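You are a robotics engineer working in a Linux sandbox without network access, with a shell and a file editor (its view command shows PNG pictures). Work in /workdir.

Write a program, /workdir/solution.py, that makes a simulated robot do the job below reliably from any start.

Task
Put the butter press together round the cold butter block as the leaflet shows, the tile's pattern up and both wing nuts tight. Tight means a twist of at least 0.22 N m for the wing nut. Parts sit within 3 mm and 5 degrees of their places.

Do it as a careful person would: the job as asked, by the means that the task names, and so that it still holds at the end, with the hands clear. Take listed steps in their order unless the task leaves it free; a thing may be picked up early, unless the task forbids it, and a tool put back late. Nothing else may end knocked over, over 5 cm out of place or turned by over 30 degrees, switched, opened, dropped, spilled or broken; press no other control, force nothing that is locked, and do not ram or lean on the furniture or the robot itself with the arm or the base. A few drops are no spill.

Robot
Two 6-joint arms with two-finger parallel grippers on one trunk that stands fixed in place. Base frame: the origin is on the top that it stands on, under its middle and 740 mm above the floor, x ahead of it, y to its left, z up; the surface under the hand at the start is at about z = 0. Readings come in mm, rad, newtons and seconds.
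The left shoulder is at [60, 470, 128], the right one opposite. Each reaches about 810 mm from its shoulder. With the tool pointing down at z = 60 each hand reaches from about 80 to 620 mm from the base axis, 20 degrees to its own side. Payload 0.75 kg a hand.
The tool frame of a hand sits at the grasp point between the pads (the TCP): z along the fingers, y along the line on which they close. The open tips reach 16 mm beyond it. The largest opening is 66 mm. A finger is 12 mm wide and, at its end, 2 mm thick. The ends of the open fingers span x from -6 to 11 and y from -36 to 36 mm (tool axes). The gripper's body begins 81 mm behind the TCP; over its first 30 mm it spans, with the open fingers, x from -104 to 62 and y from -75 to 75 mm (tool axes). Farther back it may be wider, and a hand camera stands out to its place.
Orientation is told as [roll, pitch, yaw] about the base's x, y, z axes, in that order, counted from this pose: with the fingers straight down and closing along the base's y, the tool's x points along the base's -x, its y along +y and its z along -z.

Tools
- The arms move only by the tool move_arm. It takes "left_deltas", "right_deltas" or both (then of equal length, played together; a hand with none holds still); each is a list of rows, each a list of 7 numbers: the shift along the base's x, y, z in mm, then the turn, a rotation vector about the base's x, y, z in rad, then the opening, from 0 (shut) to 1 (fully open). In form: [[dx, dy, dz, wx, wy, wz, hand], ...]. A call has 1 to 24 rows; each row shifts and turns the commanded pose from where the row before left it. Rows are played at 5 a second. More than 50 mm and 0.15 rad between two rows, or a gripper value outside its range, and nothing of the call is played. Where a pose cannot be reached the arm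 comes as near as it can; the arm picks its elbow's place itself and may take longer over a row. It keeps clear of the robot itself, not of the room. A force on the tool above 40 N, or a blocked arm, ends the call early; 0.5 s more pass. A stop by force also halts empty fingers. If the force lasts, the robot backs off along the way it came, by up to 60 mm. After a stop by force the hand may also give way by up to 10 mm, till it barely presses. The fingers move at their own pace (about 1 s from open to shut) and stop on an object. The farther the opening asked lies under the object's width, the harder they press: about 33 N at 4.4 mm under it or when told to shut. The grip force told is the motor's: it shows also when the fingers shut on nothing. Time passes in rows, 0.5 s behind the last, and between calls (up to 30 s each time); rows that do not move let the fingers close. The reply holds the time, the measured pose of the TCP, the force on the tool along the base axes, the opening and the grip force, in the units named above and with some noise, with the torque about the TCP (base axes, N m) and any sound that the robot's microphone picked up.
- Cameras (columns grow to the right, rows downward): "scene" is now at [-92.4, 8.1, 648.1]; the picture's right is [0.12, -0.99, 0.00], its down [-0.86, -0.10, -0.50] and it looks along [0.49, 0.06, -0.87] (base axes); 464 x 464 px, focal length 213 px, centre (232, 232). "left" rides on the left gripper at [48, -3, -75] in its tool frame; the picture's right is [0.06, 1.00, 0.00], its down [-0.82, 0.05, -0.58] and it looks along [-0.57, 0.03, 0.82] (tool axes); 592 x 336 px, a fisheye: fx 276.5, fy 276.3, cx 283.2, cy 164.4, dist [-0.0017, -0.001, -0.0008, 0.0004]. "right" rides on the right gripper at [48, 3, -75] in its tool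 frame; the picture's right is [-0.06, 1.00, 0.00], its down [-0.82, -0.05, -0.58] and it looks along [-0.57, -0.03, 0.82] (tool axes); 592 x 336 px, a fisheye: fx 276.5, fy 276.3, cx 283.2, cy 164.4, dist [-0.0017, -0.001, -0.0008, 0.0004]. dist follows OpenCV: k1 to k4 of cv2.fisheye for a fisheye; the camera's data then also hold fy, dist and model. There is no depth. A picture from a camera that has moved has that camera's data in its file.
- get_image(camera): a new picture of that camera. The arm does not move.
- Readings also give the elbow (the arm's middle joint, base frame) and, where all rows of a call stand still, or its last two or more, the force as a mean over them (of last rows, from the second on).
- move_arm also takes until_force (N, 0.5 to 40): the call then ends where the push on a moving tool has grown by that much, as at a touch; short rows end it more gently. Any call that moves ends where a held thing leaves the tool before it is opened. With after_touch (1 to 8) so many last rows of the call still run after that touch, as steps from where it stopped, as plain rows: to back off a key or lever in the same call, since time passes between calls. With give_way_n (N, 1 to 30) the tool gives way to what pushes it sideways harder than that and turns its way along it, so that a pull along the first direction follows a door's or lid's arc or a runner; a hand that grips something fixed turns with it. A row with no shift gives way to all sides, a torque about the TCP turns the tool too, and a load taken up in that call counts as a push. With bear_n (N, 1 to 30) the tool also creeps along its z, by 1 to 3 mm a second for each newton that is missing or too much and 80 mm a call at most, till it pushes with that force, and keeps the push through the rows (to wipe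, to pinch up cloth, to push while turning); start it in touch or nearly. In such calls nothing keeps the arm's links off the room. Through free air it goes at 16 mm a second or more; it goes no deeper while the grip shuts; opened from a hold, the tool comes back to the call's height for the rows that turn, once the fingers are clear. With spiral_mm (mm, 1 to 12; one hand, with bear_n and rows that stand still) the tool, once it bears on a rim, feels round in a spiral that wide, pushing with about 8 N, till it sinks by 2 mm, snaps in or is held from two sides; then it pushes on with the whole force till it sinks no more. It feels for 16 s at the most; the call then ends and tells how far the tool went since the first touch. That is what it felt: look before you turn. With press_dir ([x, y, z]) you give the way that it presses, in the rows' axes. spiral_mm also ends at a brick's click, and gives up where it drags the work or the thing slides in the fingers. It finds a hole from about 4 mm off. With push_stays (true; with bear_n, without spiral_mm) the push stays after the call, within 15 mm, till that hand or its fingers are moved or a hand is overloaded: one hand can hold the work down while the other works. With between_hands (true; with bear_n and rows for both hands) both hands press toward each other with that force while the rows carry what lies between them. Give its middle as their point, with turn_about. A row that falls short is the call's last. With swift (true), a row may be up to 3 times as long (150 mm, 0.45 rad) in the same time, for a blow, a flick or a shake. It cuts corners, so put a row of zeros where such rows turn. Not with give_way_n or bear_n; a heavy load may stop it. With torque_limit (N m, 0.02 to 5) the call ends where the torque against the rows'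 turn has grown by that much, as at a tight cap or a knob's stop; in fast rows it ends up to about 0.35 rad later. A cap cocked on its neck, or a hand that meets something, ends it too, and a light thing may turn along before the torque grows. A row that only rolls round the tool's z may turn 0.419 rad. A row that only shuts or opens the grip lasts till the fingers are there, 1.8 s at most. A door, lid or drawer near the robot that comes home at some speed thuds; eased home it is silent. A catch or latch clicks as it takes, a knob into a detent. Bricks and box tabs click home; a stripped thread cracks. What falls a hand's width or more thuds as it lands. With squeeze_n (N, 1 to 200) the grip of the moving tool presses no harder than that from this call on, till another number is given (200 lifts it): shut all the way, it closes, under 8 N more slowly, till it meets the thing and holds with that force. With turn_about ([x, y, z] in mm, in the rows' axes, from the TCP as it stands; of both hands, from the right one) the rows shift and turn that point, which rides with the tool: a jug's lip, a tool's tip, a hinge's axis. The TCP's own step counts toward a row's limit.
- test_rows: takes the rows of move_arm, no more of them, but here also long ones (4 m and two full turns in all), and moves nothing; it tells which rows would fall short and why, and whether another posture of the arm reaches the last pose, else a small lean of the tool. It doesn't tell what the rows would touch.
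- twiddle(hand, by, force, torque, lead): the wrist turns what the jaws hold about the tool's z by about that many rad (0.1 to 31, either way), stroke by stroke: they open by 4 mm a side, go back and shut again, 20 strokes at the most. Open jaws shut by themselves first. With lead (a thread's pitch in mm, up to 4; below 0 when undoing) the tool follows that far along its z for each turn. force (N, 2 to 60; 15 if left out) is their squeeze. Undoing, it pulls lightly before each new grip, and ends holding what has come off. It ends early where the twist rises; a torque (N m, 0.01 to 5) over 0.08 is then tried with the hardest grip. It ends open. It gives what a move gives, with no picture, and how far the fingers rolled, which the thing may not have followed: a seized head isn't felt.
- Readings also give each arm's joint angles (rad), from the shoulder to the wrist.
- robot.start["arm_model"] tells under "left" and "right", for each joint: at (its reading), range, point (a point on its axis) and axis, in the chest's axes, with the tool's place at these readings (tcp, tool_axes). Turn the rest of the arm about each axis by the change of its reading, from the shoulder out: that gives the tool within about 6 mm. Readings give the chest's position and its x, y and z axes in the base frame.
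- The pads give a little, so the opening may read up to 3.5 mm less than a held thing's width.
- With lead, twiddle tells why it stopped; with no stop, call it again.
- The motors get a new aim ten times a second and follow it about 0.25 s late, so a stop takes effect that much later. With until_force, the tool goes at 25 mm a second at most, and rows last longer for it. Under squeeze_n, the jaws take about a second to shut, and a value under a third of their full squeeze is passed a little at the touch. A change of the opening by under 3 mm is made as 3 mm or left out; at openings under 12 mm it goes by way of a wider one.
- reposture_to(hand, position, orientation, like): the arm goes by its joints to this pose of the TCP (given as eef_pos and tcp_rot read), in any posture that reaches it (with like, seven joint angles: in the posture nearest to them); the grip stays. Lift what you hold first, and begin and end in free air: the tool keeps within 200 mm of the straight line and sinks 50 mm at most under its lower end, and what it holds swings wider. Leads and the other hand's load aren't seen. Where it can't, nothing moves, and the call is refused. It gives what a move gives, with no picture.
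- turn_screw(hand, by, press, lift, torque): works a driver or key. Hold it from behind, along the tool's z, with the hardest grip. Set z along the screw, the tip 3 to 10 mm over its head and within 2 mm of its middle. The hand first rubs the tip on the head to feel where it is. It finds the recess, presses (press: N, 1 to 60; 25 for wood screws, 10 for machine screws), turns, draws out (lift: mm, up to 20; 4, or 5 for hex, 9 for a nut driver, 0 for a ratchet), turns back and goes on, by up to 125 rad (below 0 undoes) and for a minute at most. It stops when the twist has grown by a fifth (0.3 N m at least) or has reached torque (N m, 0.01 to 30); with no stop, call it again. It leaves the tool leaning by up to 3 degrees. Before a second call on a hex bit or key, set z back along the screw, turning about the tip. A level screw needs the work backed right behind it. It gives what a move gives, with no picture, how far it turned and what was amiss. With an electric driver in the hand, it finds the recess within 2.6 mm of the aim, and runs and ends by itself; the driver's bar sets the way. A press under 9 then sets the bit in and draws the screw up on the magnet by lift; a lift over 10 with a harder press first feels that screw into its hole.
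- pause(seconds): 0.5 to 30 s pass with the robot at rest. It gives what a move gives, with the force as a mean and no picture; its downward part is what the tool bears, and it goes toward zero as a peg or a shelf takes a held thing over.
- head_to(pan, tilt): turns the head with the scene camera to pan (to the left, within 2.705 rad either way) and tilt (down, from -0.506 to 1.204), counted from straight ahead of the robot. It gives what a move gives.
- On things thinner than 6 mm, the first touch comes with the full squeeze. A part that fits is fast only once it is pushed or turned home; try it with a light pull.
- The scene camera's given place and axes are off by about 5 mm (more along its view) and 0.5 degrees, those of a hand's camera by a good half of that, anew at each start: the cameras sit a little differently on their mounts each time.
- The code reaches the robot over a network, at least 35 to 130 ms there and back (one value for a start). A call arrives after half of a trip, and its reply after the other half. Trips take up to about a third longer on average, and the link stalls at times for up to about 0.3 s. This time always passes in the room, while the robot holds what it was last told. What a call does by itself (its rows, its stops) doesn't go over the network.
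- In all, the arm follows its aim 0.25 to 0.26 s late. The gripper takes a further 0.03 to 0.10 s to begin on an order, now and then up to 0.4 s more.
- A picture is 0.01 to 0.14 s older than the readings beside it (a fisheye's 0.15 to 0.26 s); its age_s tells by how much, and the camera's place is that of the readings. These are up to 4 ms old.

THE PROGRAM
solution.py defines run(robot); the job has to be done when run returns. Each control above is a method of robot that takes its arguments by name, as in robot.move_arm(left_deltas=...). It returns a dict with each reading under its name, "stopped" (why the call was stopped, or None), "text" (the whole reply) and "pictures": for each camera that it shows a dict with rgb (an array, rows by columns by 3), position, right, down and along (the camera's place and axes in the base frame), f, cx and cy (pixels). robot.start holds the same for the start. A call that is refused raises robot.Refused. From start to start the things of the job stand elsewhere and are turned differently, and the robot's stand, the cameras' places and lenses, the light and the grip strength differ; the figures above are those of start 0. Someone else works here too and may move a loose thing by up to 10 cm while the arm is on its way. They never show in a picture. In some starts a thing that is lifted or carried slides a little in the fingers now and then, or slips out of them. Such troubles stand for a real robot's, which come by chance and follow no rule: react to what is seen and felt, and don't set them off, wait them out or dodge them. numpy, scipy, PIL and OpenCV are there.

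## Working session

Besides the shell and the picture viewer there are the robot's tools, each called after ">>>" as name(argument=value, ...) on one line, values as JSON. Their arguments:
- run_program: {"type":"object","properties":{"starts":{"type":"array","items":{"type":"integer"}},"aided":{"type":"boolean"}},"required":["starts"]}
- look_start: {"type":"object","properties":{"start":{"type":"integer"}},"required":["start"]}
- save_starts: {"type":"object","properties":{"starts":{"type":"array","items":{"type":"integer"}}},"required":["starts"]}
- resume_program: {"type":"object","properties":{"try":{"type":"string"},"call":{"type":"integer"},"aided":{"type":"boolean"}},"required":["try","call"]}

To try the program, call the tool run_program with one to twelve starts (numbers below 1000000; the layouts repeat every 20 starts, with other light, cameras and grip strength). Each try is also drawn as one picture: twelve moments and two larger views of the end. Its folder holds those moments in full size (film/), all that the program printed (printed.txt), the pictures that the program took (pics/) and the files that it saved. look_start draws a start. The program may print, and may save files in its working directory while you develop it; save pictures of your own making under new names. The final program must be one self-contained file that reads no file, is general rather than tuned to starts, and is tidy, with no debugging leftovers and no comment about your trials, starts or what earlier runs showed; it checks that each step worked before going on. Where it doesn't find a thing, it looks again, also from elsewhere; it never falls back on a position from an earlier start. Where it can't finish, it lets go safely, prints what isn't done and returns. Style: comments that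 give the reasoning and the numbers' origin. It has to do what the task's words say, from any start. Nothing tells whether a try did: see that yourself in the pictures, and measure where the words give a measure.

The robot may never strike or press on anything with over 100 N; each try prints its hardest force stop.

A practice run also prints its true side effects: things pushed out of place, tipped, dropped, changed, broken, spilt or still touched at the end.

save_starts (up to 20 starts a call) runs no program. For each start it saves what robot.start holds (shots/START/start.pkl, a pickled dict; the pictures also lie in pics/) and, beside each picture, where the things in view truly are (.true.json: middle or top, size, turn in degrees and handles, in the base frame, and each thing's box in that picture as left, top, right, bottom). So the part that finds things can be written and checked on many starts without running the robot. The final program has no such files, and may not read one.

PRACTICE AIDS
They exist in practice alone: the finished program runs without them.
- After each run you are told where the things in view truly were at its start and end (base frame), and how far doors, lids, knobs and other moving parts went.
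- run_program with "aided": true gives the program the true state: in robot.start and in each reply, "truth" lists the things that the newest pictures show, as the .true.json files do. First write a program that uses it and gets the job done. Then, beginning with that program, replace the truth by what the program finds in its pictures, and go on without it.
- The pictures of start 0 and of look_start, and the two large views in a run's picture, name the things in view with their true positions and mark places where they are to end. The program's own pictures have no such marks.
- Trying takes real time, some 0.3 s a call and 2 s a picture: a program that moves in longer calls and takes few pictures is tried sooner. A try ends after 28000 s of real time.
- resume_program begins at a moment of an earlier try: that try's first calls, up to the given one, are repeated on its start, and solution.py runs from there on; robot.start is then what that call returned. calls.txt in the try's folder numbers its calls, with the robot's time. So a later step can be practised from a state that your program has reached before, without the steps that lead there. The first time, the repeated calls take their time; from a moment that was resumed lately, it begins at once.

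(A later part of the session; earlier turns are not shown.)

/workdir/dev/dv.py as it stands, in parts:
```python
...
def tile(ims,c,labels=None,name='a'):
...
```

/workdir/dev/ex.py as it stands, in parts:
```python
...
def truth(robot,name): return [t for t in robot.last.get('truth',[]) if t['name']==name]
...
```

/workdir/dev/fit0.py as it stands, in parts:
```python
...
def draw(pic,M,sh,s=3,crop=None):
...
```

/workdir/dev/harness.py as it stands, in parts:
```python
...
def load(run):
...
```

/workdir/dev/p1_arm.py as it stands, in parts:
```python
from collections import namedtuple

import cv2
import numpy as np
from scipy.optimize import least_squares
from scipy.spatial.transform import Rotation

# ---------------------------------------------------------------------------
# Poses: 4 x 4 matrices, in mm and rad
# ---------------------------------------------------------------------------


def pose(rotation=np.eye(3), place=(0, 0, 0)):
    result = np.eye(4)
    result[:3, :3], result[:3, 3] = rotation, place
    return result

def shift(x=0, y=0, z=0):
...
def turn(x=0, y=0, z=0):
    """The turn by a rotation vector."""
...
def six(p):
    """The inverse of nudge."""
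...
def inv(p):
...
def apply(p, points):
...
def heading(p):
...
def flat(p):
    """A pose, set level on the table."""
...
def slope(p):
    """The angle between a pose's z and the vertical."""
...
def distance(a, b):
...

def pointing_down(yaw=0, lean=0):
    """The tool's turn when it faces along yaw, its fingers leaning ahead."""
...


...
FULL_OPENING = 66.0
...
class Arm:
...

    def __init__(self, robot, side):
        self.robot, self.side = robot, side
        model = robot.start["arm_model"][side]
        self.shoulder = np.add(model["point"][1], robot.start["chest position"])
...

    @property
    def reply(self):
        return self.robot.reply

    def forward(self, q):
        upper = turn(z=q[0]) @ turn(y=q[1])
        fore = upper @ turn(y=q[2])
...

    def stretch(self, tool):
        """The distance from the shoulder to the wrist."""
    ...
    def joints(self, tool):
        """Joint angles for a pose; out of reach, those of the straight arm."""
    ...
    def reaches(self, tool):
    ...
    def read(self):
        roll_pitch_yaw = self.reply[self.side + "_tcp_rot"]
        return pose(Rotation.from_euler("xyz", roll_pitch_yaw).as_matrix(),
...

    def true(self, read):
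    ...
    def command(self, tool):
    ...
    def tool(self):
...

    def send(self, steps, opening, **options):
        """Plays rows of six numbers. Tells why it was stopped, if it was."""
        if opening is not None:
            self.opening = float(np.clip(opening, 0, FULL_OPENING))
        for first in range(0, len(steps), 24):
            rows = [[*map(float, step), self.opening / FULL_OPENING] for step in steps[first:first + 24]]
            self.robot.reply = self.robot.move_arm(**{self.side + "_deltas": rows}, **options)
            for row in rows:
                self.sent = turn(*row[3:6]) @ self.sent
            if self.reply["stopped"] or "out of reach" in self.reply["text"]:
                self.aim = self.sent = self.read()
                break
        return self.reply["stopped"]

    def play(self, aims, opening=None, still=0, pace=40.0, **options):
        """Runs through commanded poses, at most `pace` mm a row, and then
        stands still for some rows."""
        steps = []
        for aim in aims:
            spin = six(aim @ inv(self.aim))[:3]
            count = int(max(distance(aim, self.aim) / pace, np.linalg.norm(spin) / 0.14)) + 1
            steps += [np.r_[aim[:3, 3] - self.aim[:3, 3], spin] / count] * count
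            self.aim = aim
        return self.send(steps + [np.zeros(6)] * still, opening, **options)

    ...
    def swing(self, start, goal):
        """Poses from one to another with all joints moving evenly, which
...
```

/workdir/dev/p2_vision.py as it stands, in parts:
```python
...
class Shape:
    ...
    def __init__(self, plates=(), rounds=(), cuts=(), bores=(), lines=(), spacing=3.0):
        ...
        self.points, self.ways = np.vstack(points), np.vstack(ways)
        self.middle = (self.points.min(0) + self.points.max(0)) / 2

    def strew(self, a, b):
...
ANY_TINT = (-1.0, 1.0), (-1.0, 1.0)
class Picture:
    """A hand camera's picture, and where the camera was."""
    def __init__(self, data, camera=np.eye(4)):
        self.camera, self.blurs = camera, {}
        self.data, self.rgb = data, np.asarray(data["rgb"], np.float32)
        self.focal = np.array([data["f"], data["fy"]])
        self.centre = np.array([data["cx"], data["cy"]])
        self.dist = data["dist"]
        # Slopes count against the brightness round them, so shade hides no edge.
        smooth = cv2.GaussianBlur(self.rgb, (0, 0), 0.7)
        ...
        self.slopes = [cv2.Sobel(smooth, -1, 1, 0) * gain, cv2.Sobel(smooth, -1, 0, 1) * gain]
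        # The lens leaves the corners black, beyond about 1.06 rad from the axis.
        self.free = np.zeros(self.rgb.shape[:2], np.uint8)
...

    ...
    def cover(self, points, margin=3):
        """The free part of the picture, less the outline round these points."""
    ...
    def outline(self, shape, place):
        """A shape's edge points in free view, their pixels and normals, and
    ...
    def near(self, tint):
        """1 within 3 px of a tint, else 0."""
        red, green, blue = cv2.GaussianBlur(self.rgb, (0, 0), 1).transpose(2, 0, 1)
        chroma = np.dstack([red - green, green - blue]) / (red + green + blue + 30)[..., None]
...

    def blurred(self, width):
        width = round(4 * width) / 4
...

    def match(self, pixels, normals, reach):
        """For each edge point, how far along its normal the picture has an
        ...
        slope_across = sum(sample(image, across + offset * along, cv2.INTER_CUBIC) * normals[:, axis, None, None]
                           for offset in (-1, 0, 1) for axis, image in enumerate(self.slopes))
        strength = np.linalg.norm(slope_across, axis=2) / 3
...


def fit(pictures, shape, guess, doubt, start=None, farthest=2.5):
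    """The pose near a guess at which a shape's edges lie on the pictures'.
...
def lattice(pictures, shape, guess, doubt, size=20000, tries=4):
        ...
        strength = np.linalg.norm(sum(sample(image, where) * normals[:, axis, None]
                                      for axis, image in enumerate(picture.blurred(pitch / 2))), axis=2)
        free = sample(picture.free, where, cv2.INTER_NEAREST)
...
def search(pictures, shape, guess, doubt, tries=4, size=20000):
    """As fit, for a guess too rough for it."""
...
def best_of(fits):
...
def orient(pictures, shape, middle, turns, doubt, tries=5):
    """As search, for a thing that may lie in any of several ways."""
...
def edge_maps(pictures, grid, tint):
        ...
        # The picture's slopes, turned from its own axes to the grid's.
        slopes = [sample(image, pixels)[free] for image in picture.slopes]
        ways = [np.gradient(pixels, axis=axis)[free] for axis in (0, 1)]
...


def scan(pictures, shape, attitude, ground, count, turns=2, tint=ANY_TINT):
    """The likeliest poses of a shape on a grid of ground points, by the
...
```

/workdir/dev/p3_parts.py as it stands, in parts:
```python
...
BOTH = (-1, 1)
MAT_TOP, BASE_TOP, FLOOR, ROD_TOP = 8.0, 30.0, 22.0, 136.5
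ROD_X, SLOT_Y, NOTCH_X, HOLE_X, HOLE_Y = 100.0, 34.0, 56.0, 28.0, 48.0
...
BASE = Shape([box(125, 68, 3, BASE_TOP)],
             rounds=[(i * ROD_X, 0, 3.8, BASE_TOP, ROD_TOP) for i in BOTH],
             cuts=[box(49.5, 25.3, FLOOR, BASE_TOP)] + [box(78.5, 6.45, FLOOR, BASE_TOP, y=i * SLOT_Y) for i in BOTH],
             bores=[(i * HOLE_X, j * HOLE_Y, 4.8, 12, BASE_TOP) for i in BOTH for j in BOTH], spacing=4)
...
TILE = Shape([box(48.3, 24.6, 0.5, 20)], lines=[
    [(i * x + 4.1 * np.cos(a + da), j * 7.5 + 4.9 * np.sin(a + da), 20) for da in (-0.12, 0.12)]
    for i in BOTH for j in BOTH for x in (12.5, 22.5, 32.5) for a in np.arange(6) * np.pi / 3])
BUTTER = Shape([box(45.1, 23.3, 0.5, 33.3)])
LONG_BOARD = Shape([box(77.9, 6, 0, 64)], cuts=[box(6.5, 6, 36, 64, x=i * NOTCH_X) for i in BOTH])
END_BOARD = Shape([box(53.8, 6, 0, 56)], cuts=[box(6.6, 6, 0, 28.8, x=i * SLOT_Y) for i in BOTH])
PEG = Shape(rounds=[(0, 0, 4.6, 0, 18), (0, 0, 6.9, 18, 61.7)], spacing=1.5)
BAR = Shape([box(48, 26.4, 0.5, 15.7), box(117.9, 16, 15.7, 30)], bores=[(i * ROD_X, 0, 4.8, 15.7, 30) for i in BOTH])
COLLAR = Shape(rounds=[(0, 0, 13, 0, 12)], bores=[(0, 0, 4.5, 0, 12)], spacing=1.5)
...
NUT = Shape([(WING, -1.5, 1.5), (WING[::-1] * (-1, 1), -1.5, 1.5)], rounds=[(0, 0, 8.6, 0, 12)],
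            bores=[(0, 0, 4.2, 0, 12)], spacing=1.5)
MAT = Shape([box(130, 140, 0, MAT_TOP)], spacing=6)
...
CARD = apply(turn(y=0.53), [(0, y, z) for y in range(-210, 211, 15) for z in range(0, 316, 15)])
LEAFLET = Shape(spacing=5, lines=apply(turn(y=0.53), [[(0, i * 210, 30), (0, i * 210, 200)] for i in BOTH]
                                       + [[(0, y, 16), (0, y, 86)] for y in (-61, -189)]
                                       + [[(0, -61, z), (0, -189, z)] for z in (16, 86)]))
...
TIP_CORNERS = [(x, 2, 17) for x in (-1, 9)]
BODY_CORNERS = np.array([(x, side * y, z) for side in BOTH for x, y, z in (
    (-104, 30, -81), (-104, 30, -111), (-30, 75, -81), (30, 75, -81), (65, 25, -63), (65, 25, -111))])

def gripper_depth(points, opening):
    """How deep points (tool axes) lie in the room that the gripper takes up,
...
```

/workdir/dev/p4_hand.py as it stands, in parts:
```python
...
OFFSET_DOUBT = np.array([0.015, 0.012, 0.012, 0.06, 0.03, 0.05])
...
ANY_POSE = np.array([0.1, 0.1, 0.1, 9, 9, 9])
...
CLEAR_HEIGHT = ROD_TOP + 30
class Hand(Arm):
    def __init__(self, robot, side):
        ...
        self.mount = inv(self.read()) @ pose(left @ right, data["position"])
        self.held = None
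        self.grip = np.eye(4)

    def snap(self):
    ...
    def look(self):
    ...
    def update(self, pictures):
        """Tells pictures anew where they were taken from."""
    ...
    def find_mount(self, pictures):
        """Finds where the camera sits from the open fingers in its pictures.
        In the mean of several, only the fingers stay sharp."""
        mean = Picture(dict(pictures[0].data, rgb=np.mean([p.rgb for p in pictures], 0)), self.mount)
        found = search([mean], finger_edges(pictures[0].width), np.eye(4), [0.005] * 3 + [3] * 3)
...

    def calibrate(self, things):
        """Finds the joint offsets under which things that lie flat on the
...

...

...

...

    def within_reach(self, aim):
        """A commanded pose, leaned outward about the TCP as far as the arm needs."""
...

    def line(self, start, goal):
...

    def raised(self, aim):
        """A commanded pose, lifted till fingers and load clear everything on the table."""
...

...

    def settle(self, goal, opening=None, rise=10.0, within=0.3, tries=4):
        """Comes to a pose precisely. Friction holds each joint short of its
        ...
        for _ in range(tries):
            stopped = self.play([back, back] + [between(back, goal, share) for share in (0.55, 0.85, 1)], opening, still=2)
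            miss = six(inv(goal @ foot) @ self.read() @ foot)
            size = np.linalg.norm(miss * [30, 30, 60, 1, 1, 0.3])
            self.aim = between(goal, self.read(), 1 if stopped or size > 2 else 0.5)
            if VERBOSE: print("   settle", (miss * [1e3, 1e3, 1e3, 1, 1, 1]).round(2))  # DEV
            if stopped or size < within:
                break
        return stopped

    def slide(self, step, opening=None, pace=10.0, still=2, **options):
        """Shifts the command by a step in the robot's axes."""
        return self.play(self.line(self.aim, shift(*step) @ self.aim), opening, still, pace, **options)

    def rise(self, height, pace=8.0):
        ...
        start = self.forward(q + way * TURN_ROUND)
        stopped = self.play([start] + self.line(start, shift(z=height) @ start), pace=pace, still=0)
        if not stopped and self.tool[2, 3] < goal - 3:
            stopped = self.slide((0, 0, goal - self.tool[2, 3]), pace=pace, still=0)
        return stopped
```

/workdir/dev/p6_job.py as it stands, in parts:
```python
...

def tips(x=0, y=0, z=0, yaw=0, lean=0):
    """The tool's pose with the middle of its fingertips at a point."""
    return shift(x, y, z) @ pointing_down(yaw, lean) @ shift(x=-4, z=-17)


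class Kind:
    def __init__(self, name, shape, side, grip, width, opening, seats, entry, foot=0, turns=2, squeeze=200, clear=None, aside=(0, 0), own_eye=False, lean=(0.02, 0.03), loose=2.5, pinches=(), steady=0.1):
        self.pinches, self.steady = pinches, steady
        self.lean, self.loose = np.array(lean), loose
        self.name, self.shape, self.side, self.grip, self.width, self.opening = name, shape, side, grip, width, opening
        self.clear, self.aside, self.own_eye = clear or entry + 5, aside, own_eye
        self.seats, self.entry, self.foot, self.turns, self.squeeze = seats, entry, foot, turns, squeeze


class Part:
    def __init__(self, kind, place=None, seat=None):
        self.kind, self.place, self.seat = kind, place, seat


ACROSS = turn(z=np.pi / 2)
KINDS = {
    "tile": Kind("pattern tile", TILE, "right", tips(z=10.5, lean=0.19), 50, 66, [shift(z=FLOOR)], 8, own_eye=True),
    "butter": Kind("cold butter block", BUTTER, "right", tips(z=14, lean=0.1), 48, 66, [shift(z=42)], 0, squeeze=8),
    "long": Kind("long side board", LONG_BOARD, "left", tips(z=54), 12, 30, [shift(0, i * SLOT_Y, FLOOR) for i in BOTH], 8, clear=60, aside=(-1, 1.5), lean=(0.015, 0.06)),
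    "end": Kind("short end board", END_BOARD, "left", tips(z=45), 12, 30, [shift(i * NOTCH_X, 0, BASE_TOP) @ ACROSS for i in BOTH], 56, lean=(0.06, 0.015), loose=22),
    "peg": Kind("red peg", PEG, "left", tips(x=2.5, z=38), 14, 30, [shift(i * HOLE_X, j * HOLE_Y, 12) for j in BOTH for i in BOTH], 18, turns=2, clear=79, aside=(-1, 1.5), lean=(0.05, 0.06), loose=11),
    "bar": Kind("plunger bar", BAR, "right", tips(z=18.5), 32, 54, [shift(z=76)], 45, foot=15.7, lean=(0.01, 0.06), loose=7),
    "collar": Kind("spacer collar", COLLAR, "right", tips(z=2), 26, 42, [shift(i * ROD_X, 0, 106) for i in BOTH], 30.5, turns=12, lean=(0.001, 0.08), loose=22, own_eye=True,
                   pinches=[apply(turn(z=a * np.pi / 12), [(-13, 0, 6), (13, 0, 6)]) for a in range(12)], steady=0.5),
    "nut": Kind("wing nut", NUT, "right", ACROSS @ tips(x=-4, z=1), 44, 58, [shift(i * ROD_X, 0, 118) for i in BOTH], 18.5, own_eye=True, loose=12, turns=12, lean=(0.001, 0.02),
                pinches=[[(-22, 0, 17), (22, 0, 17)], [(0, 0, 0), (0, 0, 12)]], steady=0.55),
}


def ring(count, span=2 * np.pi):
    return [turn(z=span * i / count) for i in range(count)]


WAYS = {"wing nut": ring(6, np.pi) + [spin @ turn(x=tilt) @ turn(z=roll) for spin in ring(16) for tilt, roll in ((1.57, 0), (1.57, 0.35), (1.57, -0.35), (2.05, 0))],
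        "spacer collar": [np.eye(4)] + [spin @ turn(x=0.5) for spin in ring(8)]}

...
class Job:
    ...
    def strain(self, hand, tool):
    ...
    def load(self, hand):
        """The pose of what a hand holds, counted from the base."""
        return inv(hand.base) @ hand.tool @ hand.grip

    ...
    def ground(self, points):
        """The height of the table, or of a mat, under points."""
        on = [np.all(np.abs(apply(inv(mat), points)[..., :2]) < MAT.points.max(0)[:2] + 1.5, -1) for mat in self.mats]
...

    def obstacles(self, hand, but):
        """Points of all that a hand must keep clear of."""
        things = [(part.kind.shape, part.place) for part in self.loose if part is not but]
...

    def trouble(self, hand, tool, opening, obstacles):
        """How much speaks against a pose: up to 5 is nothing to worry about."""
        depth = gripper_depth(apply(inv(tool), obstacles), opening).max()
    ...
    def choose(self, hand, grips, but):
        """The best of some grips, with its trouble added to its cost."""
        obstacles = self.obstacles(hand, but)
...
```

```bash
cd /workdir; python3 - <<'E'
import sys; sys.path.insert(0,'dev')
import harness,collections,glob
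C=collections.Counter()
for r in ('019_start17','032_start17','033_start17','035_start17','031_start17','016_start17'):
    for n,kw,o in harness.load(r):
        if isinstance(o,dict) and o.get('stopped'): C[o['stopped'][:150]]+=1
        if isinstance(o,dict) and 'out of reach' in o.get('text',''): i=o['text'].index('out of reach');C['T:'+o['text'][max(0,i-80):i+120]]+=1
        if isinstance(o,dict) and n=='move_arm': keys=o.keys()
for k,v in C.items(): print(v,k)
print(list(keys))
L=harness.load('033_start17');print([list(o.keys()) for n,kw,o in L if n=='get_image'][0])
E
cat runs/032_start17/out.txt | tail -22; python3 -V
```

```text
1 stopped in row 24 (left hand): the held thing left the tool; the commanded pose is now the measured one
1 T:, 0.0, 0.311, -0.087, 1.955, 1.089]
left_elbow: [133.0, 224.9, 295.1]
left hand out of reach, approached as far as the arm can: row 1 (row 1: the arm is stretched; short by 3.0 mm and 0.035 rad)
right
1 T:, 0.0, 0.297, -0.087, 1.977, 1.082]
left_elbow: [133.1, 222.9, 292.9]
left hand out of reach, approached as far as the arm can: row 1 (row 1: the arm is stretched; short by 7.0 mm and 0.052 rad)
right
1 T:, 0.0, 0.269, -0.099, 1.997, 1.073]
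left_elbow: [133.1, 219.0, 288.1]
left hand out of reach, approached as far as the arm can: row 1 (row 1: the arm is stretched; short by 5.0 mm and 0.035 rad)
right
1 T:8, 0.0, 0.25, -0.108, 2.007, 1.065]
left_elbow: [132.0, 217.0, 285.0]
left hand out of reach, approached as far as the arm can: row 1 (row 1: the arm is stretched; short by 4.0 mm and 0.035 rad)
right
1 T:, 0.0, 0.271, -0.113, 1.993, 1.065]
left_elbow: [131.0, 218.0, 286.1]
left hand out of reach, approached as far as the arm can: row 1 (row 1: the arm is stretched; short by 4.0 mm and 0.017 rad)
right
1 stopped in row 4 (right hand): the held thing left the tool; the commanded pose is now the measured one
1 T:0, 0.787, -0.035, 1.719, -3.054]
right_elbow: [180.1, -273.0, 328.2]
right hand out of reach, approached as far as the arm can: row 5 (row 5: joint 6 at its end (1 is at the shoulder); short by 2.0 mm
1 T:0, 0.829, -0.019, 1.667, -3.054]
right_elbow: [177.0, -271.9, 330.1]
right hand out of reach, approached as far as the arm can: row 1 (row 1: joint 6 at its end (1 is at the shoulder); short by 2.0 mm
1 T:0, 0.831, -0.019, 1.667, -3.054]
right_elbow: [176.0, -272.0, 330.0]
right hand out of reach, approached as far as the arm can: row 1 (row 1: joint 6 at its end (1 is at the shoulder); short by 3.0 mm
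1 T:.0, 0.831, -0.017, 1.667, -3.06]
right_elbow: [176.0, -272.0, 330.0]
right hand out of reach, approached as far as the arm can: row 1 (row 1: joint 6 at its end (1 is at the shoulder); short by 3.0 mm
1 T:.0, 0.836, -0.019, 1.662, -3.06]
right_elbow: [176.0, -272.0, 331.0]
right hand out of reach, approached as far as the arm can: row 1 (row 1: joint 6 at its end (1 is at the shoulder); short by 2.0 mm
1 stopped in row 5 (left hand): the held thing left the tool; the commanded pose is now the measured one
1 T:, 0.0, 1.391, -0.218, 1.086, 1.208]
left_elbow: [125.1, 280.0, 358.9]
left hand out of reach, approached as far as the arm can: row 1 (row 1: the arm can't take that pose from this posture; short by 0
['stopped', 'text', 't', 'left_eef_pos', 'left_tcp_rot', 'left_wrist_force', 'left_mean force', 'left_torque', 'left_gripper_width', 'left_grip_force', 'left_joint angles', 'left_elbow', 'right_eef_pos', 'right_tcp_rot', 'right_wrist_force', 'right_mean force', 'right_torque', 'right_gripper_width', 'right_grip_force', 'right_joint angles', 'right_elbow', "right joints allow a turn about the tool's z of", 'chest position', 'chest axes', 'head pan, tilt', 'truth', 'pictures']
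['stopped', 'text', 'taken', 'truth', 'pictures']
press [5.5 9.8 3.4] [   14.4     4.6 -1084.5    -0.6    -0.      7.1]
  nut 0.62 [   10.3    -0.9 -1090.3    -0.4     0.2    10. ] [([240.0, -9.0, 91.0], -10.0, 0), ([338.0, -25.0, 138.0], 108.0, 0)]
q [ 1.03  0.85  0.68  0.    1.61 -2.44]
reposture [-15.4 -17.9  -7.7  -1.4  -0.1   9.9]
at [ 1.6 -1.  -0.2 -0.8 -0.3  0.5] [4.6 8.9 1.3]
0 40.2 40.2 [4.  6.3 0.2] [ 2.8  2.2 -0.2] 0.03 0.11 [-0.15  0.67  0.86] [ 2.67 -0.13] None None
  nut 0.63 [   12.1    -9.9 -1079.2    -0.1    -0.5     7.4] [([240.0, -9.0, 91.0], -10.0, 0), ([338.0, -26.0, 137.0], -72.0, 0)]
1 41.7 41.7 [4.9 5.8 0.5] [ 0.  -0.2 -0.5] -0.09 0.12 [-0.99  0.62 -1.45] [ 2.38 -1.03] None None
2 42.5 42.5 [1.7 2.2 0.2] [0.7 0.1 0. ] -0.08 0.11 [ 0.74  0.79 -3.6 ] [13.3  -1.03] None None
3 42.5 42.5 [2.9 2.8 0.6] [ 0.8 -1.  -0.3] -0.11 0.1 [ 0.05  0.98 -5.14] [13.05 -5.1 ] None None
  nut 0.63 [   11.2   -11.1 -1034.9    -0.     -0.6     5.5] [([240.0, -9.0, 91.0], -10.0, 0), ([338.0, -26.0, 135.0], 111.0, 0)]
4 42.5 42.5 [-2.  -5.3 -0.3] [3.6 5.2 1.5] 0.03 0.08 [ 0.49  0.92 -6.23] [15.68 -5.12] None None
5 42.5 42.5 [-0.9 -3.9  0.2] [ 0.8 -0.4  0.6] -0.05 0.09 [ 1.1   1.01 -5.95] [17.54 -7.32] None None
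6 42.5 42.5 [-3.7 -6.5  0.2] [5.2 6.5 1.1] -0.08 0.14 [ 0.77  1.02 -6.22] [19.73 -5.56] None None
  nut 0.65 [   8.2  -17.8 -968.2   -0.    -0.6    3.9] [([240.0, -9.0, 91.0], -10.0, 0), ([338.0, -26.0, 134.0], -66.0, 0)]
7 42.1 42.1 [3.6 3.7 4. ] [5.8 7.6 5.7] -0.04 0.09 [-0.1   1.06 -7.71] [20.56 -5.54] None None
8 41.7 41.7 [-2.5 -5.6  1.2] [3.3 1.5 1.1] -0.08 0.09 [  1.13   1.16 -10.31] [28.12 -9.08] None None
9 2.7 2.7 [ 2.3 -1.1  0.5] [-2.  -2.8  7.3] -0.02 0.03 [-7.42  2.04 -9.93] [-3.16  1.77] None None
CHECKPOINT snug call 51
[([241.0, -10.0, 91.0], -11.0, 0), ([338.0, -27.0, 132.0], -163.0, 0)]
done
Python 3.13.15
```

```bash
cd /workdir/dev; python3 - <<'E'
s=open('p1_arm.py').read()
s=s.replace('''from collections import namedtuple

''','''from collections import namedtuple
from dataclasses import dataclass
from functools import lru_cache
from itertools import product

''')
s=s.replace('''from scipy.spatial.transform import Rotation
''','''from scipy.spatial.transform import Rotation
np.set_printoptions(precision=2, suppress=True, linewidth=170)  # DEV
def mm(p): return (six(p) * [1e3, 1e3, 1e3, 1, 1, 1]).round(1)  # DEV
def log(*a): print(*[round(float(x), 2) if isinstance(x, (float, np.floating)) else x for x in a])  # DEV
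class DEV: draw = save = truth = staticmethod(lambda *a: None)  # DEV


class Mishap(Exception):
    """A step did not go as planned. It may be tried again."""

''')
s=s.replace('''def pointing_down(''','''def ring(count, span=2 * np.pi):
    """Turns about z, spread evenly."""
    return [turn(z=span * i / count) for i in range(count)]


def pointing_down(''')
s=s.replace('''    def __init__(self, robot, side):
        self.robot, self.side = robot, side
''','''    def __init__(self, robot, side, readings):
        self.robot, self.side, self.readings = robot, side, readings
''').replace('''    @property
    def reply(self):
        return self.robot.reply

''','').replace("self.reply[","self.readings[")
a=s.index("    def send(");b=s.index("    def play(")
s=s[:a]+'''    def send(self, steps, opening, **options):
        """Plays rows of six numbers. Tells whether a torque limit ended them;
        any other stop is a mishap."""
        if opening is not None:
            self.opening = float(np.clip(opening, 0, FULL_OPENING))
        for first in range(0, len(steps), 24):
            rows = [[*map(float, step), self.opening / FULL_OPENING] for step in steps[first:first + 24]]
            try:
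                self.readings.update(self.robot.move_arm(**{self.side + "_deltas": rows}, **options))
            except self.robot.Refused as refusal:
                self.readings["stopped"] = str(refusal)
            for row in rows:
                self.sent = turn(*row[3:6]) @ self.sent
            stopped = self.readings["stopped"]
            if stopped or "out of reach" in self.readings["text"]:
                # Either way the robot's command is no longer the one sent.
                short, self.aim, self.sent = distance(self.aim, self.read()), self.read(), self.read()
                log("  !", self.robot.n, stopped, short)
                if stopped and "torque_limit" not in options or short > 25:
                    raise Mishap(stopped or "a place is out of reach")
                return bool(stopped)
        return False

'''+s[b:]
s=s.replace('''    def send(''','''    @property
    def twist(self):
        """The torque against a clockwise turn, seen from above."""
        return self.readings[self.side + "_torque"][2]

    def send(''')
open('p1_arm.py','w').write(s)

s=open('p2_vision.py').read()
s=s.replace('''        self.camera, self.blurs = camera, {}
        self.data, self.rgb = data, np.asarray(data["rgb"], np.float32)
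''','''        self.data, self.camera, self.rgb = data, camera, data["rgb"]
''')
a=s.index("        # Slopes count against");b=s.index("        # The lens leaves")
s=s[:a]+s[b:]
a=s.index("    def blurred(");b=s.index("    def match(")
s=s[:a]+'''    @lru_cache(maxsize=12)
    def slopes(self, blur=0):
        """The slopes of the three colours to the right and downward. They
        count against the brightness round them, so that shade hides no edge."""
        if blur:
            return [cv2.GaussianBlur(image, (0, 0), blur) for image in self.slopes()]
        rgb = np.float32(self.rgb)
        smooth = cv2.GaussianBlur(rgb, (0, 0), 0.7)
        gain = 20 / (cv2.GaussianBlur(rgb @ np.full(3, 1 / 3, np.float32), (0, 0), 6)[..., None] + 40)
        return [cv2.Sobel(smooth, -1, 1, 0) * gain, cv2.Sobel(smooth, -1, 0, 1) * gain]

'''+s[b:]
s=s.replace("enumerate(self.slopes))","enumerate(self.slopes()))").replace("picture.blurred(pitch / 2)","picture.slopes(round(2 * pitch) / 4)").replace("in picture.slopes]","in picture.slopes()]")
s=s.replace("cv2.GaussianBlur(self.rgb, (0, 0), 1).transpose","cv2.GaussianBlur(np.float32(self.rgb), (0, 0), 1).transpose")
s=s.replace('''        self.middle = (self.points.min(0) + self.points.max(0)) / 2
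''','''        self.middle, self.half = (self.points.min(0) + self.points.max(0)) / 2, np.ptp(self.points, axis=0) / 2
''')
open('p2_vision.py','w').write(s)

s=open('p3_parts.py').read()
s+='''

def tips(x=0, y=0, z=0, yaw=0, lean=0):
    """The tool's pose with the middle of its fingertips at a point."""
    return shift(x, y, z) @ pointing_down(yaw, lean) @ shift(x=-4, z=-17)


@dataclass(eq=False)
class Kind:
    """A kind of part, and how it is found, taken and put in."""
    name: str
    shape: Shape
    side: str               # the hand on whose side it is laid out
    seats: list             # its places, counted from the base
    grip: np.ndarray        # the tool's pose on it for putting it in
    width: float            # its width there
    opening: float          # the fingers' opening on the way to it
    entry: float            # how far over its seat it first meets the press
    hover: float            # how far over its seat it is clear of everything
    loose: float = 2.5      # how far over its seat it may be let go
    foot: float = 0.0       # the height on it that first meets the press
    lean: tuple = (0.02, 0.03)  # how it leans outward, along x and y, to go in
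    aside: tuple = (0, 0)   # how far outward it is held meanwhile
    symmetry: int = 2       # in how many turns about z it looks the same
    turns: int = 2          # in how many turns about z it may go in
    squeeze: float = 200    # the most that it may be squeezed with, in N
    own_eye: bool = False   # whether the hand that holds it sees it well
    tint: tuple = ANY_TINT
    plain: float = 0.6      # the score of a fit at which it counts as seen
    rests: tuple = ()       # other ways to lie, each with the regrips it needs
    steady: float = 0.1     # how far off such a way it may be set down
    pinches: tuple = ()     # pairs of points at which it can be turned over
    room: float = 14        # by how much the fingers open beyond them

    @property
    def ways(self):
        return [(np.eye(4), 0), *self.rests]

    def alike(self, rest):
        """In how many turns about the vertical it looks the same at a rest."""
        return self.symmetry if abs(rest[2, 2]) > 0.99 else 1

    def unrest(self, ups):
        """For directions (part axes) that are to point up: 10 for each regrip
        that would be left to do, and up to 4 for being set down askew."""
        costs = []
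        for (rest, regrips), spin in product(self.ways, ring(self.symmetry)):
            askew = np.arccos(np.clip(ups @ (rest @ spin)[2, :3], -1, 1)) / self.steady
            costs.append(10 * regrips + np.where(askew < 1, 4 * askew, 100))
        return np.min(costs, 0)


def across(half, *places):
    """Pinches across y at some (x, z)."""
    return [[(x, -half, z), (x, half, z)] for x, z in places]


def all_round(radius, z):
    return [apply(spin, across(radius, (0, z))[0]) for spin in ring(12, np.pi)]


def ears(inner, outer, z):
    """Pinches between a board's notches and its ends."""
    return [[(i * inner, 0, z), (i * outer, 0, z)] for i in BOTH]


QUARTER = np.pi / 2
ON_END, ON_SIDE = turn(y=QUARTER), turn(x=QUARTER)
# In the leaflet's order. The grips on the tile and the butter lean so that
# the gripper's body passes the rods. The butter breaks under a full grip. The
# pegs are held so that the fingers' narrower side faces the boards.
KINDS = [
    Kind("pattern tile", TILE, "right", [shift(z=FLOOR)], tips(z=10.5, lean=0.19), 50, 66, entry=8, hover=13,
         own_eye=True, plain=0.55, rests=[(ON_END, 1), (ON_SIDE, 2), (turn(y=np.pi), 2)], steady=0.13,
         pinches=across(24.6, (-36, 10), (36, 10)) + [[(x, 0, 0), (x, 0, 20)] for x in (-30, 30)]),
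    Kind("butter", BUTTER, "right", [shift(z=42)], tips(z=14, lean=0.1), 48, 66, entry=0, hover=6,
         squeeze=8, tint=((-0.025, 0.08), (0.035, 1.0)), plain=0.35, rests=[(ON_END, 1), (ON_SIDE, 2)], steady=0.2,
         pinches=across(23.3, (-25, 17), (25, 17)) + [[(x, 0, 0), (x, 0, 33)] for x in (-20, 20)]),
    Kind("long board", LONG_BOARD, "left", [shift(0, i * SLOT_Y, FLOOR) for i in BOTH], tips(z=54), 12, 30,
         entry=8, hover=60, lean=(0.015, 0.06), aside=(-1, 1.5),
         rests=[(ON_SIDE, 1)], pinches=ears(62.5, 77.9, 52), room=7),
    Kind("end board", END_BOARD, "left", [shift(i * NOTCH_X, 0, BASE_TOP) @ turn(z=QUARTER) for i in BOTH],
         tips(z=45), 12, 30, entry=56, hover=61, loose=22, lean=(0.06, 0.015),
         rests=[(ON_SIDE, 1)], pinches=ears(40.6, 53.8, 12), room=7),
    Kind("peg", PEG, "left", [shift(i * HOLE_X, j * HOLE_Y, 12) @ turn(z=j * QUARTER) for j in BOTH for i in BOTH],
         tips(x=2.5, z=38), 14, 30, entry=18, hover=79, loose=11, lean=(0.05, 0.06), aside=(-1, 1.5), symmetry=24,
         turns=1, tint=((0.2, 1.0), (-1.0, 1.0)), plain=0.5, rests=[(ON_SIDE, 1)], pinches=all_round(6.9, 45)),
    Kind("plunger bar", BAR, "right", [shift(z=76)], tips(z=18.5), 32, 54,
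         entry=45, hover=50, loose=7, foot=15.7, lean=(0.01, 0.06)),
    Kind("collar", COLLAR, "right", [shift(i * ROD_X, 0, 106) for i in BOTH], tips(z=2), 26, 42,
         entry=30.5, hover=35.5, loose=22, lean=(0.001, 0.08), symmetry=24, turns=12, own_eye=True,
         tint=((-0.02, 0.06), (-0.05, 0.06)), plain=0.5, rests=[(turn(x=0.55), 1), (ON_SIDE, 1)], steady=0.5,
         pinches=all_round(13, 6)),
    Kind("wing nut", NUT, "right", [shift(i * ROD_X, 0, 118) for i in BOTH], turn(z=QUARTER) @ tips(x=-4, z=1), 44, 58,
         entry=18.5, hover=23.5, loose=12, lean=(0.001, 0.02), turns=12, own_eye=True,
         tint=((-0.02, 0.2), (0.13, 1.0)), plain=0.5, steady=0.55,
         rests=[(ON_SIDE @ turn(z=roll), 1) for roll in (0, 0.35, -0.35)] + [(turn(x=2.05), 1)],
         pinches=[[(-22, 0, 17), (22, 0, 17)], [(0, 0, 0), (0, 0, 12)]]),
]


@dataclass(eq=False)
class Part:
    """A part's pose counts from the robot while it is loose, and from the base
    once it is put in."""
    kind: Kind
    place: np.ndarray

    @property
    def middle(self):
        return apply(self.place, self.kind.shape.middle)

    @property
    def points(self):
        return apply(self.place, self.kind.shape.points)
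'''
s=s.replace('''def gripper_depth(''','''def gripper_depth(''')
open('p3_parts.py','w').write(s)

s=open('p4_hand.py').read()
s=s.replace('''    def __init__(self, robot, side):
        super().__init__(robot, side)''','''    def __init__(self, robot, side, readings):
        super().__init__(robot, side, readings)''')
s=s.replace('''        self.held = None
        self.grip = np.eye(4)
''','''        # The kind of part that it holds, and that part's pose in the tool's axes.
        self.held, self.grip = None, np.eye(4)
        # Where this hand sees the base. The two hands differ by some mm.
        self.base = None
        self.outward = np.sign(self.shoulder[1])
''')
a=s.index("    def calibrate(");b=s.index("    def within_reach(")
s=s[:a]+'''    def strain(self, tool):
        """How awkward a pose is for the arm."""
        q = self.joints(tool)
        return 100 * (not self.reaches(tool)) + max(self.stretch(tool) - 560, 0) / 10 + 0.3 * q[5] ** 2 + q[3] ** 2

'''+s[b:]
a=s.index("    def raised(");b=s.index("    def settle(")
s=s[:a]+'''    def raised(self, aim, height):
        """A commanded pose, lifted till fingers and load are above a height."""
        load = [apply(self.grip, self.held.shape.points)] if self.held else []
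        lowest = apply(self.true(aim), np.vstack([BODY_CORNERS, TIP_CORNERS, *load]))[:, 2].min()
        return shift(z=max(height - lowest, 0)) @ aim

    def route(self, goal, height):
        """The commanded poses up to a height, across, and down to a pose."""
        start, goal = self.aim, self.command(goal)
        up, down = self.line(start, self.raised(start, height)), self.line(goal, self.raised(goal, height))
        return up, self.swing(up[-1], down[-1]), down[-2::-1] + [self.within_reach(goal)]

    def travel(self, goal, opening=None, height=CLEAR_HEIGHT):
        self.play(sum(self.route(goal, height), []), opening, still=2)

    def park(self):
        self.travel(shift(260, 450 * self.outward, 260) @ pointing_down())

'''+s[b:]
s=s.replace("stopped = self.play([back, back]","self.play([back, back]").replace("1 if stopped or size > 2","1 if size > 2").replace("            if stopped or size < within:\n                break\n        return stopped\n","            if size < within:\n                break\n")
s=s.replace('''        stopped = self.play([start] + self.line(start, shift(z=height) @ start), pace=pace, still=0)
        if not stopped and self.tool[2, 3] < goal - 3:
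            stopped = self.slide((0, 0, goal - self.tool[2, 3]), pace=pace, still=0)
        return stopped''','''        self.play([start] + self.line(start, shift(z=height) @ start), pace=pace, still=0)
        if self.tool[2, 3] < goal - 3:
            self.slide((0, 0, goal - self.tool[2, 3]), pace=pace, still=0)''')
s=s.replace("        return self.play(self.line(self.aim, shift(*step)","        self.play(self.line(self.aim, shift(*step)")
s+='''

# One look at a thing: the hand, its joint readings, the thing's middle in the
# tool's axes, and the weights that make a miss there a number of sigmas.
Sighting = namedtuple("Sighting", "hand joints local weight")


def sighting(picture, shape, found):
    # Beyond a fit's own doubt, the arm's play moves the camera by this much.
    doubt = np.linalg.inv(found.told + 1e-3 * np.eye(6)) + np.diag(np.square([0.002] * 3 + [0.4] * 3))
    return Sighting(picture.hand, picture.hand.joints(picture.read),
                    picture.hand.mount @ inv(picture.camera) @ found.place @ shift(*shape.middle),
                    np.linalg.cholesky(np.linalg.inv(doubt)).T)


def calibrate(hands, things):
    """Finds the joint offsets under which things that lie on the table are
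    seen level, at its height, and in one place from every side. Each thing
    comes as its shape and its sightings. Returns their poses."""
    count = 6 * len(hands)
    start = np.r_[np.ravel([hand.offsets for hand in hands]), np.zeros(4 * len(things))]
    scale = np.r_[np.tile(OFFSET_DOUBT, len(hands)), [10, 10, 1, 0.03] * len(things)]

    def seen(view, x):
        return view.hand.forward(view.joints + x[:count].reshape(-1, 6)[hands.index(view.hand)]) @ view.local

    first = [flat(seen(views[0], start) @ shift(*-shape.middle)) for shape, views in things]

    def places(x):
        return [shift(*step[:3]) @ place @ turn(z=step[3]) for place, step in zip(first, x[count:].reshape(-1, 4))]

    def misses(x):
        result = [(x / scale)[:count], x[count + 2::4]]
        for (shape, views), place in zip(things, places(x)):
            result += [view.weight @ six(inv(seen(view, x)) @ place @ shift(*shape.middle)) for view in views]
        return np.concatenate(result)

    x = least_squares(misses, start, x_scale=scale, loss="soft_l1", f_scale=2, max_nfev=30).x
    for hand, offsets in zip(hands, x[:count].reshape(-1, 6)):
        hand.offsets = offsets
    return places(x)
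'''
s=s.replace('''        mean = Picture(dict(pictures[0].data, rgb=np.mean([p.rgb for p in pictures], 0)), self.mount)''','''        mean = Picture(dict(pictures[0].data, rgb=np.mean([p.rgb for p in pictures], 0, np.float32)), self.mount)''')
open('p4_hand.py','w').write(s)
E
cat > p5_table.py <<'E'
from p4_hand import *  # DEV

# ---------------------------------------------------------------------------
# The table: where things are, and where there is room
# ---------------------------------------------------------------------------

# Views (x, y outward, yaw toward the middle, lean) in which a hand sees every
# spot of its half of the table, and of the middle, at least twice.
VIEWS = [(150, 410, 1.2, -0.3), (190, 370, -0.1, -0.3), (370, 390, -0.6, -0.3), (430, 360, -0.5, -0.3),
         (320, 300, -0.8, -0.3), (280, 200, 0.0, -0.3), (360, 150, 1.0, -0.3), (320, 130, 1.8, -0.3),
         (230, 110, 1.2, -0.3), (250, 160, 0.7, 0.3)]
# The post that carries the head, and points that fill the gripper's room.
POST = np.array([(27 * np.cos(a), 27 * np.sin(a), z) for a in np.arange(16) * np.pi / 8 for z in range(0, 450, 15)])
GRIPPER = np.mgrid[-100:70:20, -70:71:20, -200:20:20].reshape(3, -1).T
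GRIPPER = GRIPPER[gripper_depth(GRIPPER, FULL_OPENING) > 0]

# A pose for the tool with its cost, the width that it meets there, its opening
# on the way, the pose of the part that it takes, and whether it has to feel
# for the ground.
Grip = namedtuple("Grip", "cost tool width opening place low", defaults=[0, FULL_OPENING, None, False])


def grid(hand, cell, first=-160):
    """Points on the table, from beyond its middle to a hand's own side."""
    ys = np.sort(hand.outward * np.arange(first, 640, cell))
    return np.stack(np.meshgrid(np.arange(40, 640, cell), ys, 0.0, indexing="ij"), -1)[:, :, 0]


def fit_freely(picture, shape, guess, doubt):
    """A fit that owes nothing to its guess."""
    return fit([picture], shape, search([picture], shape, guess, doubt).place, ANY_POSE)


def best_views(pictures, shape, place, count=4):
    """The pictures that show the most of a shape at a pose."""
    worth = {picture: picture.outline(shape, place)[3] / distance(picture.camera, place) ** 2 for picture in pictures}
    return sorted(pictures, key=worth.get)[-count:]


class Table:
    def __init__(self, robot):
        self.robot, readings = robot, dict(robot.start)
        self.hands = self.right, self.left = [Hand(robot, side, readings) for side in ("right", "left")]
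        self.mats, self.leaflet = [], None
        self.loose, self.placed = [], []
        # Spots where a kind was thought to be, and was not.
        self.blanks = []
        self.random = np.random.default_rng(0)

    def other(self, hand):
        return self.left if hand is self.right else self.right

    # -- Room ---------------------------------------------------------------

    def ground(self, points):
        """The height of the table, or of a mat, under points."""
        on = [np.all(np.abs(apply(inv(mat), points)[..., :2]) < MAT.half[:2] + 1.5, -1) for mat in self.mats]
        return MAT_TOP * np.any(on, 0)

    def things(self, hand, but=None):
        """The shape and pose of the base and of all parts that are not held."""
        return ([(BASE, hand.base)] + [(part.kind.shape, hand.base @ part.place) for part in self.placed if part is not but]
                + [(part.kind.shape, part.place) for part in self.loose if part is not but])

    def obstacles(self, hand, but=None):
        """Points of all that a hand must keep clear of."""
        return np.vstack([apply(place, shape.points[::2]) for shape, place in self.things(hand, but)]
                         + [apply(self.leaflet, CARD), POST, apply(self.other(hand).tool, GRIPPER)])

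    def trouble(self, hand, tool, opening, obstacles):
        """How much speaks against a pose: up to 5 is nothing to worry about."""
        depth = gripper_depth(apply(inv(tool), obstacles), opening).max()
        corners = apply(tool, BODY_CORNERS)
        return hand.strain(tool) + 2 * max(depth + 5, 0) + max(12 - np.min(corners[:, 2] - self.ground(corners)), 0)

    def choose(self, hand, grips, but=None):
        """The best of some grips, with its trouble added to its cost."""
        obstacles, best = self.obstacles(hand, but), Grip(np.inf, None)
        for grip in sorted(grips, key=lambda grip: grip.cost):
            if grip.cost < best.cost:
                cost = grip.cost + self.trouble(hand, grip.tool, grip.opening, obstacles)
                best = grip._replace(cost=cost) if cost < best.cost else best
        return best

    def go(self, hand, goal, opening=None):
        """Travels to a pose, as low as 15 mm of room all round allows, so that
        a load that slips has no long fall."""
        obstacles = self.obstacles(hand)

        def is_clear(tool):
            clear = gripper_depth(apply(inv(tool), obstacles), FULL_OPENING).max() < -15
            if hand.held:
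                shape = hand.held.shape
                beyond = np.abs(apply(inv(tool @ hand.grip), obstacles) - shape.middle) - shape.half
                clear &= beyond.max(1).min() > 15
            return clear

        # The boards stand 72 mm high; no loose part is higher, wherever it is.
        height = next((height for height in (90, 125)
                       if all(is_clear(hand.true(aim)) for aim in hand.route(goal, height)[1])), CLEAR_HEIGHT)
        hand.travel(goal, opening, height)

    # -- The first look round -----------------------------------------------

    def view(self, hand, x, y, yaw, lean, vary):
        """Goes to a survey view, or to one somewhat off it."""
        x, y, z, yaw = np.array([x, y, 240, yaw]) + vary * self.random.uniform(-1, 1, 4) * (25, 25, 20, 0.3)
        hand.travel(shift(x, y * hand.outward, z) @ pointing_down(-yaw * hand.outward, lean), FULL_OPENING)

    def sight_base(self, hand, pictures):
        """Sightings of the base. Each one betters the hand's calibration, and
        with that the guess for the next."""
        hits = [(*scan([picture], BASE, np.eye(4), grid(hand, 4), 1)[0], picture) for picture in pictures]
        views = []
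        for _, place, picture in sorted(hits, key=lambda hit: -hit[0]):
            if not views:
                # Both hands must mean the same end of it.
                if self.other(hand).base is not None and (inv(self.other(hand).base) @ place)[0, 0] < 0:
                    place = place @ turn(z=np.pi)
                found = fit_freely(picture, BASE, place, [0.04, 0.04, 0.03, 5, 5, 8])
            else:
                found = fit_freely(picture, BASE, hand.base, [0.015, 0.015, 0.025, 7, 7, 3])
            if found.score > 0.6 and found.share > 0.3:
                views.append(sighting(picture, BASE, found))
                hand.base, = calibrate([hand], [(BASE, views)])
                hand.update(pictures)
        log("base", hand.side, len(views))
        return views

    def sight_mat(self, hand, pictures):
        (_, place), = scan(pictures, MAT, np.eye(4), grid(hand, 4, 140), 1)
        place = search(best_views(pictures, MAT, place), MAT, place, [0.005, 0.005, 0.03, 4, 4, 2]).place
        fits = {picture: fit_freely(picture, MAT, place, [0.005, 0.005, 0.005, 2, 2, 2]) for picture in pictures}
        return [sighting(picture, MAT, found) for picture, found in fits.items() if found.score > 0.6 and found.share > 0.3]

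    def survey(self):
        """Calibrates both hands on the base and the mats, and finds all things."""
        pictures, base, mats = {}, [], []
        for hand in self.hands:
            hand.park()
        for hand in self.hands:
            for vary in (0, 1, 1):
                pictures[hand] = []
                for view in VIEWS:
                    self.view(hand, *view, vary)
                    pictures[hand].append(hand.snap())
                hand.park()
                hand.find_mount(pictures[hand])
                views, mat = self.sight_base(hand, pictures[hand]), self.sight_mat(hand, pictures[hand])
                if len(views) > 1 and len(mat) > 1:
                    break
            else:
                raise Mishap(f"the {hand.side} hand does not find the base and its mat")
            base += views
            mats.append((MAT, mat))
        base, *self.mats = calibrate(self.hands, [(BASE, base), *mats])
        for hand in self.hands:
            hand.base = base
            hand.update(pictures[hand])
        # The leaflet faces the robot from some 200 mm behind the base.
        guess = shift(x=base[0, 3] + 195)
        views = best_views(sum(pictures.values(), []), LEAFLET, guess, 5)
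        found = search(views, LEAFLET, guess, [0.001, 0.001, 0.02, 35, 45, 0.1], 8, 40000)
        self.leaflet = found.place
        log("leaflet", found.score, mm(found.place), "base", mm(base), *[(hand.offsets * 1e3).round() for hand in self.hands])
        for hand in self.hands:
            self.find(hand, pictures[hand], [kind for kind in KINDS if kind.side == hand.side])

    # -- Finding parts ------------------------------------------------------

    def missing(self, kind):
        held = sum(hand.held is kind for hand in self.hands)
        return len(kind.seats) - held - sum(part.kind is kind for part in self.loose + self.placed)

    def find(self, hand, pictures, kinds, fallen=False):
        """Looks in pictures for the missing parts of some kinds. All that is
        known is blanked out of them, and the largest parts come first."""
        ground = grid(hand, 2)
        ground[..., 2] = self.ground(ground)

        def blank(points):
            for picture in pictures:
                picture.free = picture.cover(points)

        blank(apply(self.leaflet, CARD))
        for shape, place in self.things(hand):
            blank(apply(place, shape.points[shape.points[:, 2] < 70]))
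        for kind in sorted(filter(self.missing, kinds), key=lambda kind: -kind.shape.half.max()):
            shape, count = kind.shape, self.missing(kind)
            rests = [rest for rest, _ in kind.ways][:None if fallen or shape in (COLLAR, NUT) else 1]
            fits = []
            for rest in rests:
                for _, place in scan(pictures, shape, rest, ground, count + 2, min(kind.alike(rest), 2), kind.tint):
                    # A mat's edge tilts a part that lies across it.
                    tilt = min(6 / shape.half[0], 0.12)
                    found = search(best_views(pictures, shape, place), shape, place, [tilt, tilt, 0.06, 2, 2, 2], 2, 3000)
                    part = Part(kind, found.place)
                    blanks = sum(other is kind and np.linalg.norm(spot - part.middle) < 20 for other, spot in self.blanks)
                    fits.append((found.score * min(found.share / 0.6, 1) - 0.15 * blanks, part))
            for score, part in sorted(fits, key=lambda pair: -pair[0]):
                apart = all(np.linalg.norm(part.middle - other.middle) > 22 for other in self.loose)
                # From so far off, a part shows less plainly than from near by.
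                if self.missing(kind) and apart and score > kind.plain - 0.15:
                    log(" found", kind.name, score, part.middle.round(), slope(part.place), DEV.truth(part))
                    self.loose.append(part)
                    blank(part.points)

    def look_for(self, kind, near=None):
        """Looks round again till a part of a kind is found, first with the
        hand and the views that are nearest to where it was last."""
        near = next(hand for hand in self.hands if hand.side == kind.side).shoulder if near is None else near
        count = self.missing(kind)
        for hand in sorted(self.hands, key=lambda hand: np.linalg.norm(hand.shoulder - near)) * 2:
            self.other(hand).park()
            pictures = []
            for view in sorted(VIEWS, key=lambda view: np.hypot(view[0] - near[0], view[1] * hand.outward - near[1])):
                self.view(hand, *view, vary=1)
                pictures.append(hand.look())
                if len(pictures) in (5, len(VIEWS)):
                    self.find(hand, pictures, [kind], fallen=True)
                    if self.missing(kind) < count:
                        return
        raise Mishap(f"a {kind.name} is nowhere to be seen")

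    def inspect(self, hand, part):
        """Finds just how a loose part lies, from near by and from two sides."""
        kind, shape = part.kind, part.kind.shape
        rise = max(part.points[:, 2].max() - part.middle[2] + 45, 55)
        pictures, yaws = [], np.arange(16) * np.pi / 8
        for _ in range(2):
            view = self.choose(hand, [Grip(lean, shift(*part.middle) @ pointing_down(yaw, lean) @ shift(20, 0, -17 - rise))
                                      for yaw in yaws for lean in (0, 0.3, 0.6)]).tool
            yaws = heading(view) + np.pi + np.array([-1.3, -1, 1, 1.3])
            self.go(hand, view, FULL_OPENING)
            pictures.append(hand.look())
            pictures[-1].others = self.things(hand, part)
        tilt = min(4 / shape.half[0], 0.12)
        found = search(pictures, shape, part.place, [tilt, tilt, tilt, 4, 4, 3])
        if shape in (COLLAR, NUT) or found.score < kind.plain:
            turns = [spin @ rest for rest, _ in kind.ways
                     for spin in ring(16 // kind.alike(rest) + 1, 2 * np.pi / kind.alike(rest))]
            found = best_of([found, orient(pictures, shape, part.middle, turns, [0.12, 0.12, 0.12, 5, 5, 4])])
        for picture in pictures: DEV.draw(self, picture, shape, found.place)  # DEV
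        log(" seen", found.score, (apply(found.place, shape.middle) - part.middle).round(), "slope", slope(found.place), DEV.truth(Part(kind, found.place)))
        if found.score < kind.plain:
            self.lose(part)
        part.place = found.place
        # A slope is an error of the fit if the ground is even, or if it is slight.
        if slope(part.place) < (0.35 if np.ptp(self.ground(part.points)) == 0 else 2.5 / shape.half[0]):
            part.place = shift(*part.middle) @ turn(z=heading(part.place)) @ shift(*-shape.middle)

    def lose(self, part):
        self.loose.remove(part)
        self.blanks.append((part.kind, part.middle))
        raise Mishap(f"the {part.kind.name} is not where it was")

    # -- Looking at the press -----------------------------------------------

    def load(self, hand):
        """The pose of what a hand holds, counted from the base."""
        return inv(hand.base) @ hand.tool @ hand.grip

    def hide(self, picture, but=None):
        """Tells a picture what stands in the way, all but a part, the base's
        shape or the load of a hand."""
        base = picture.hand.base
        picture.others = [(part.kind.shape, base @ part.place) for part in self.placed if part is not but]
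        picture.others += [(hand.held.shape, base @ self.load(hand)) for hand in self.hands if hand.held and hand is not but]
        picture.others += [(BASE, base)] * (but is not BASE)
        return picture

    def see_base(self, hand, doubt=(0.006, 0.006, 0.008, 2, 2, 1.5)):
        """Takes a picture, and from it where the base is for this hand."""
        picture = self.hide(hand.look(), BASE)
        found = search([picture], BASE, hand.base, doubt)
        for widen in (4, 10):
            if found.score < 0.6:
                rough = search([picture], BASE, hand.base, np.multiply(doubt, [1, 1, widen, widen, widen, 1]), 8)
                found = best_of([found, search([picture], BASE, rough.place, doubt)])
        if found.score < 0.6 or distance(found.place, hand.base) > 4: log("  base", hand.side, found.score, mm(inv(hand.base) @ found.place))  # DEV
        DEV.draw(self, picture, BASE, found.place)  # DEV
        if found.score < 0.45:
            raise Mishap("the base is not where it was")
        hand.base = found.place
        return picture

    def find_base(self, hand):
        """Looks for the base from above, wherever it may have got to."""
        self.other(hand).park()
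        for view in VIEWS[:4:-1]:
            self.view(hand, *view, vary=1)
            picture = hand.look()
            for _, place in [(0, hand.base)] + scan([picture], BASE, np.eye(4), grid(hand, 4), 2):
                place = place @ turn(z=np.pi * ((inv(hand.base) @ place)[0, 0] < 0))
                picture.others = [(part.kind.shape, place @ part.place) for part in self.placed]
                found = search([picture], BASE, place, [0.01, 0.01, 0.04, 5, 5, 2])
                if found.score > 0.62 and found.share > 0.2:
                    self.base_moved(hand, found.place)
                    return
        raise Mishap("the base is nowhere to be seen")

    def base_moved(self, hand, place):
        self.other(hand).base = flat(place @ inv(hand.base) @ self.other(hand).base)
        hand.base = place
E
```

```text
(no output)
```

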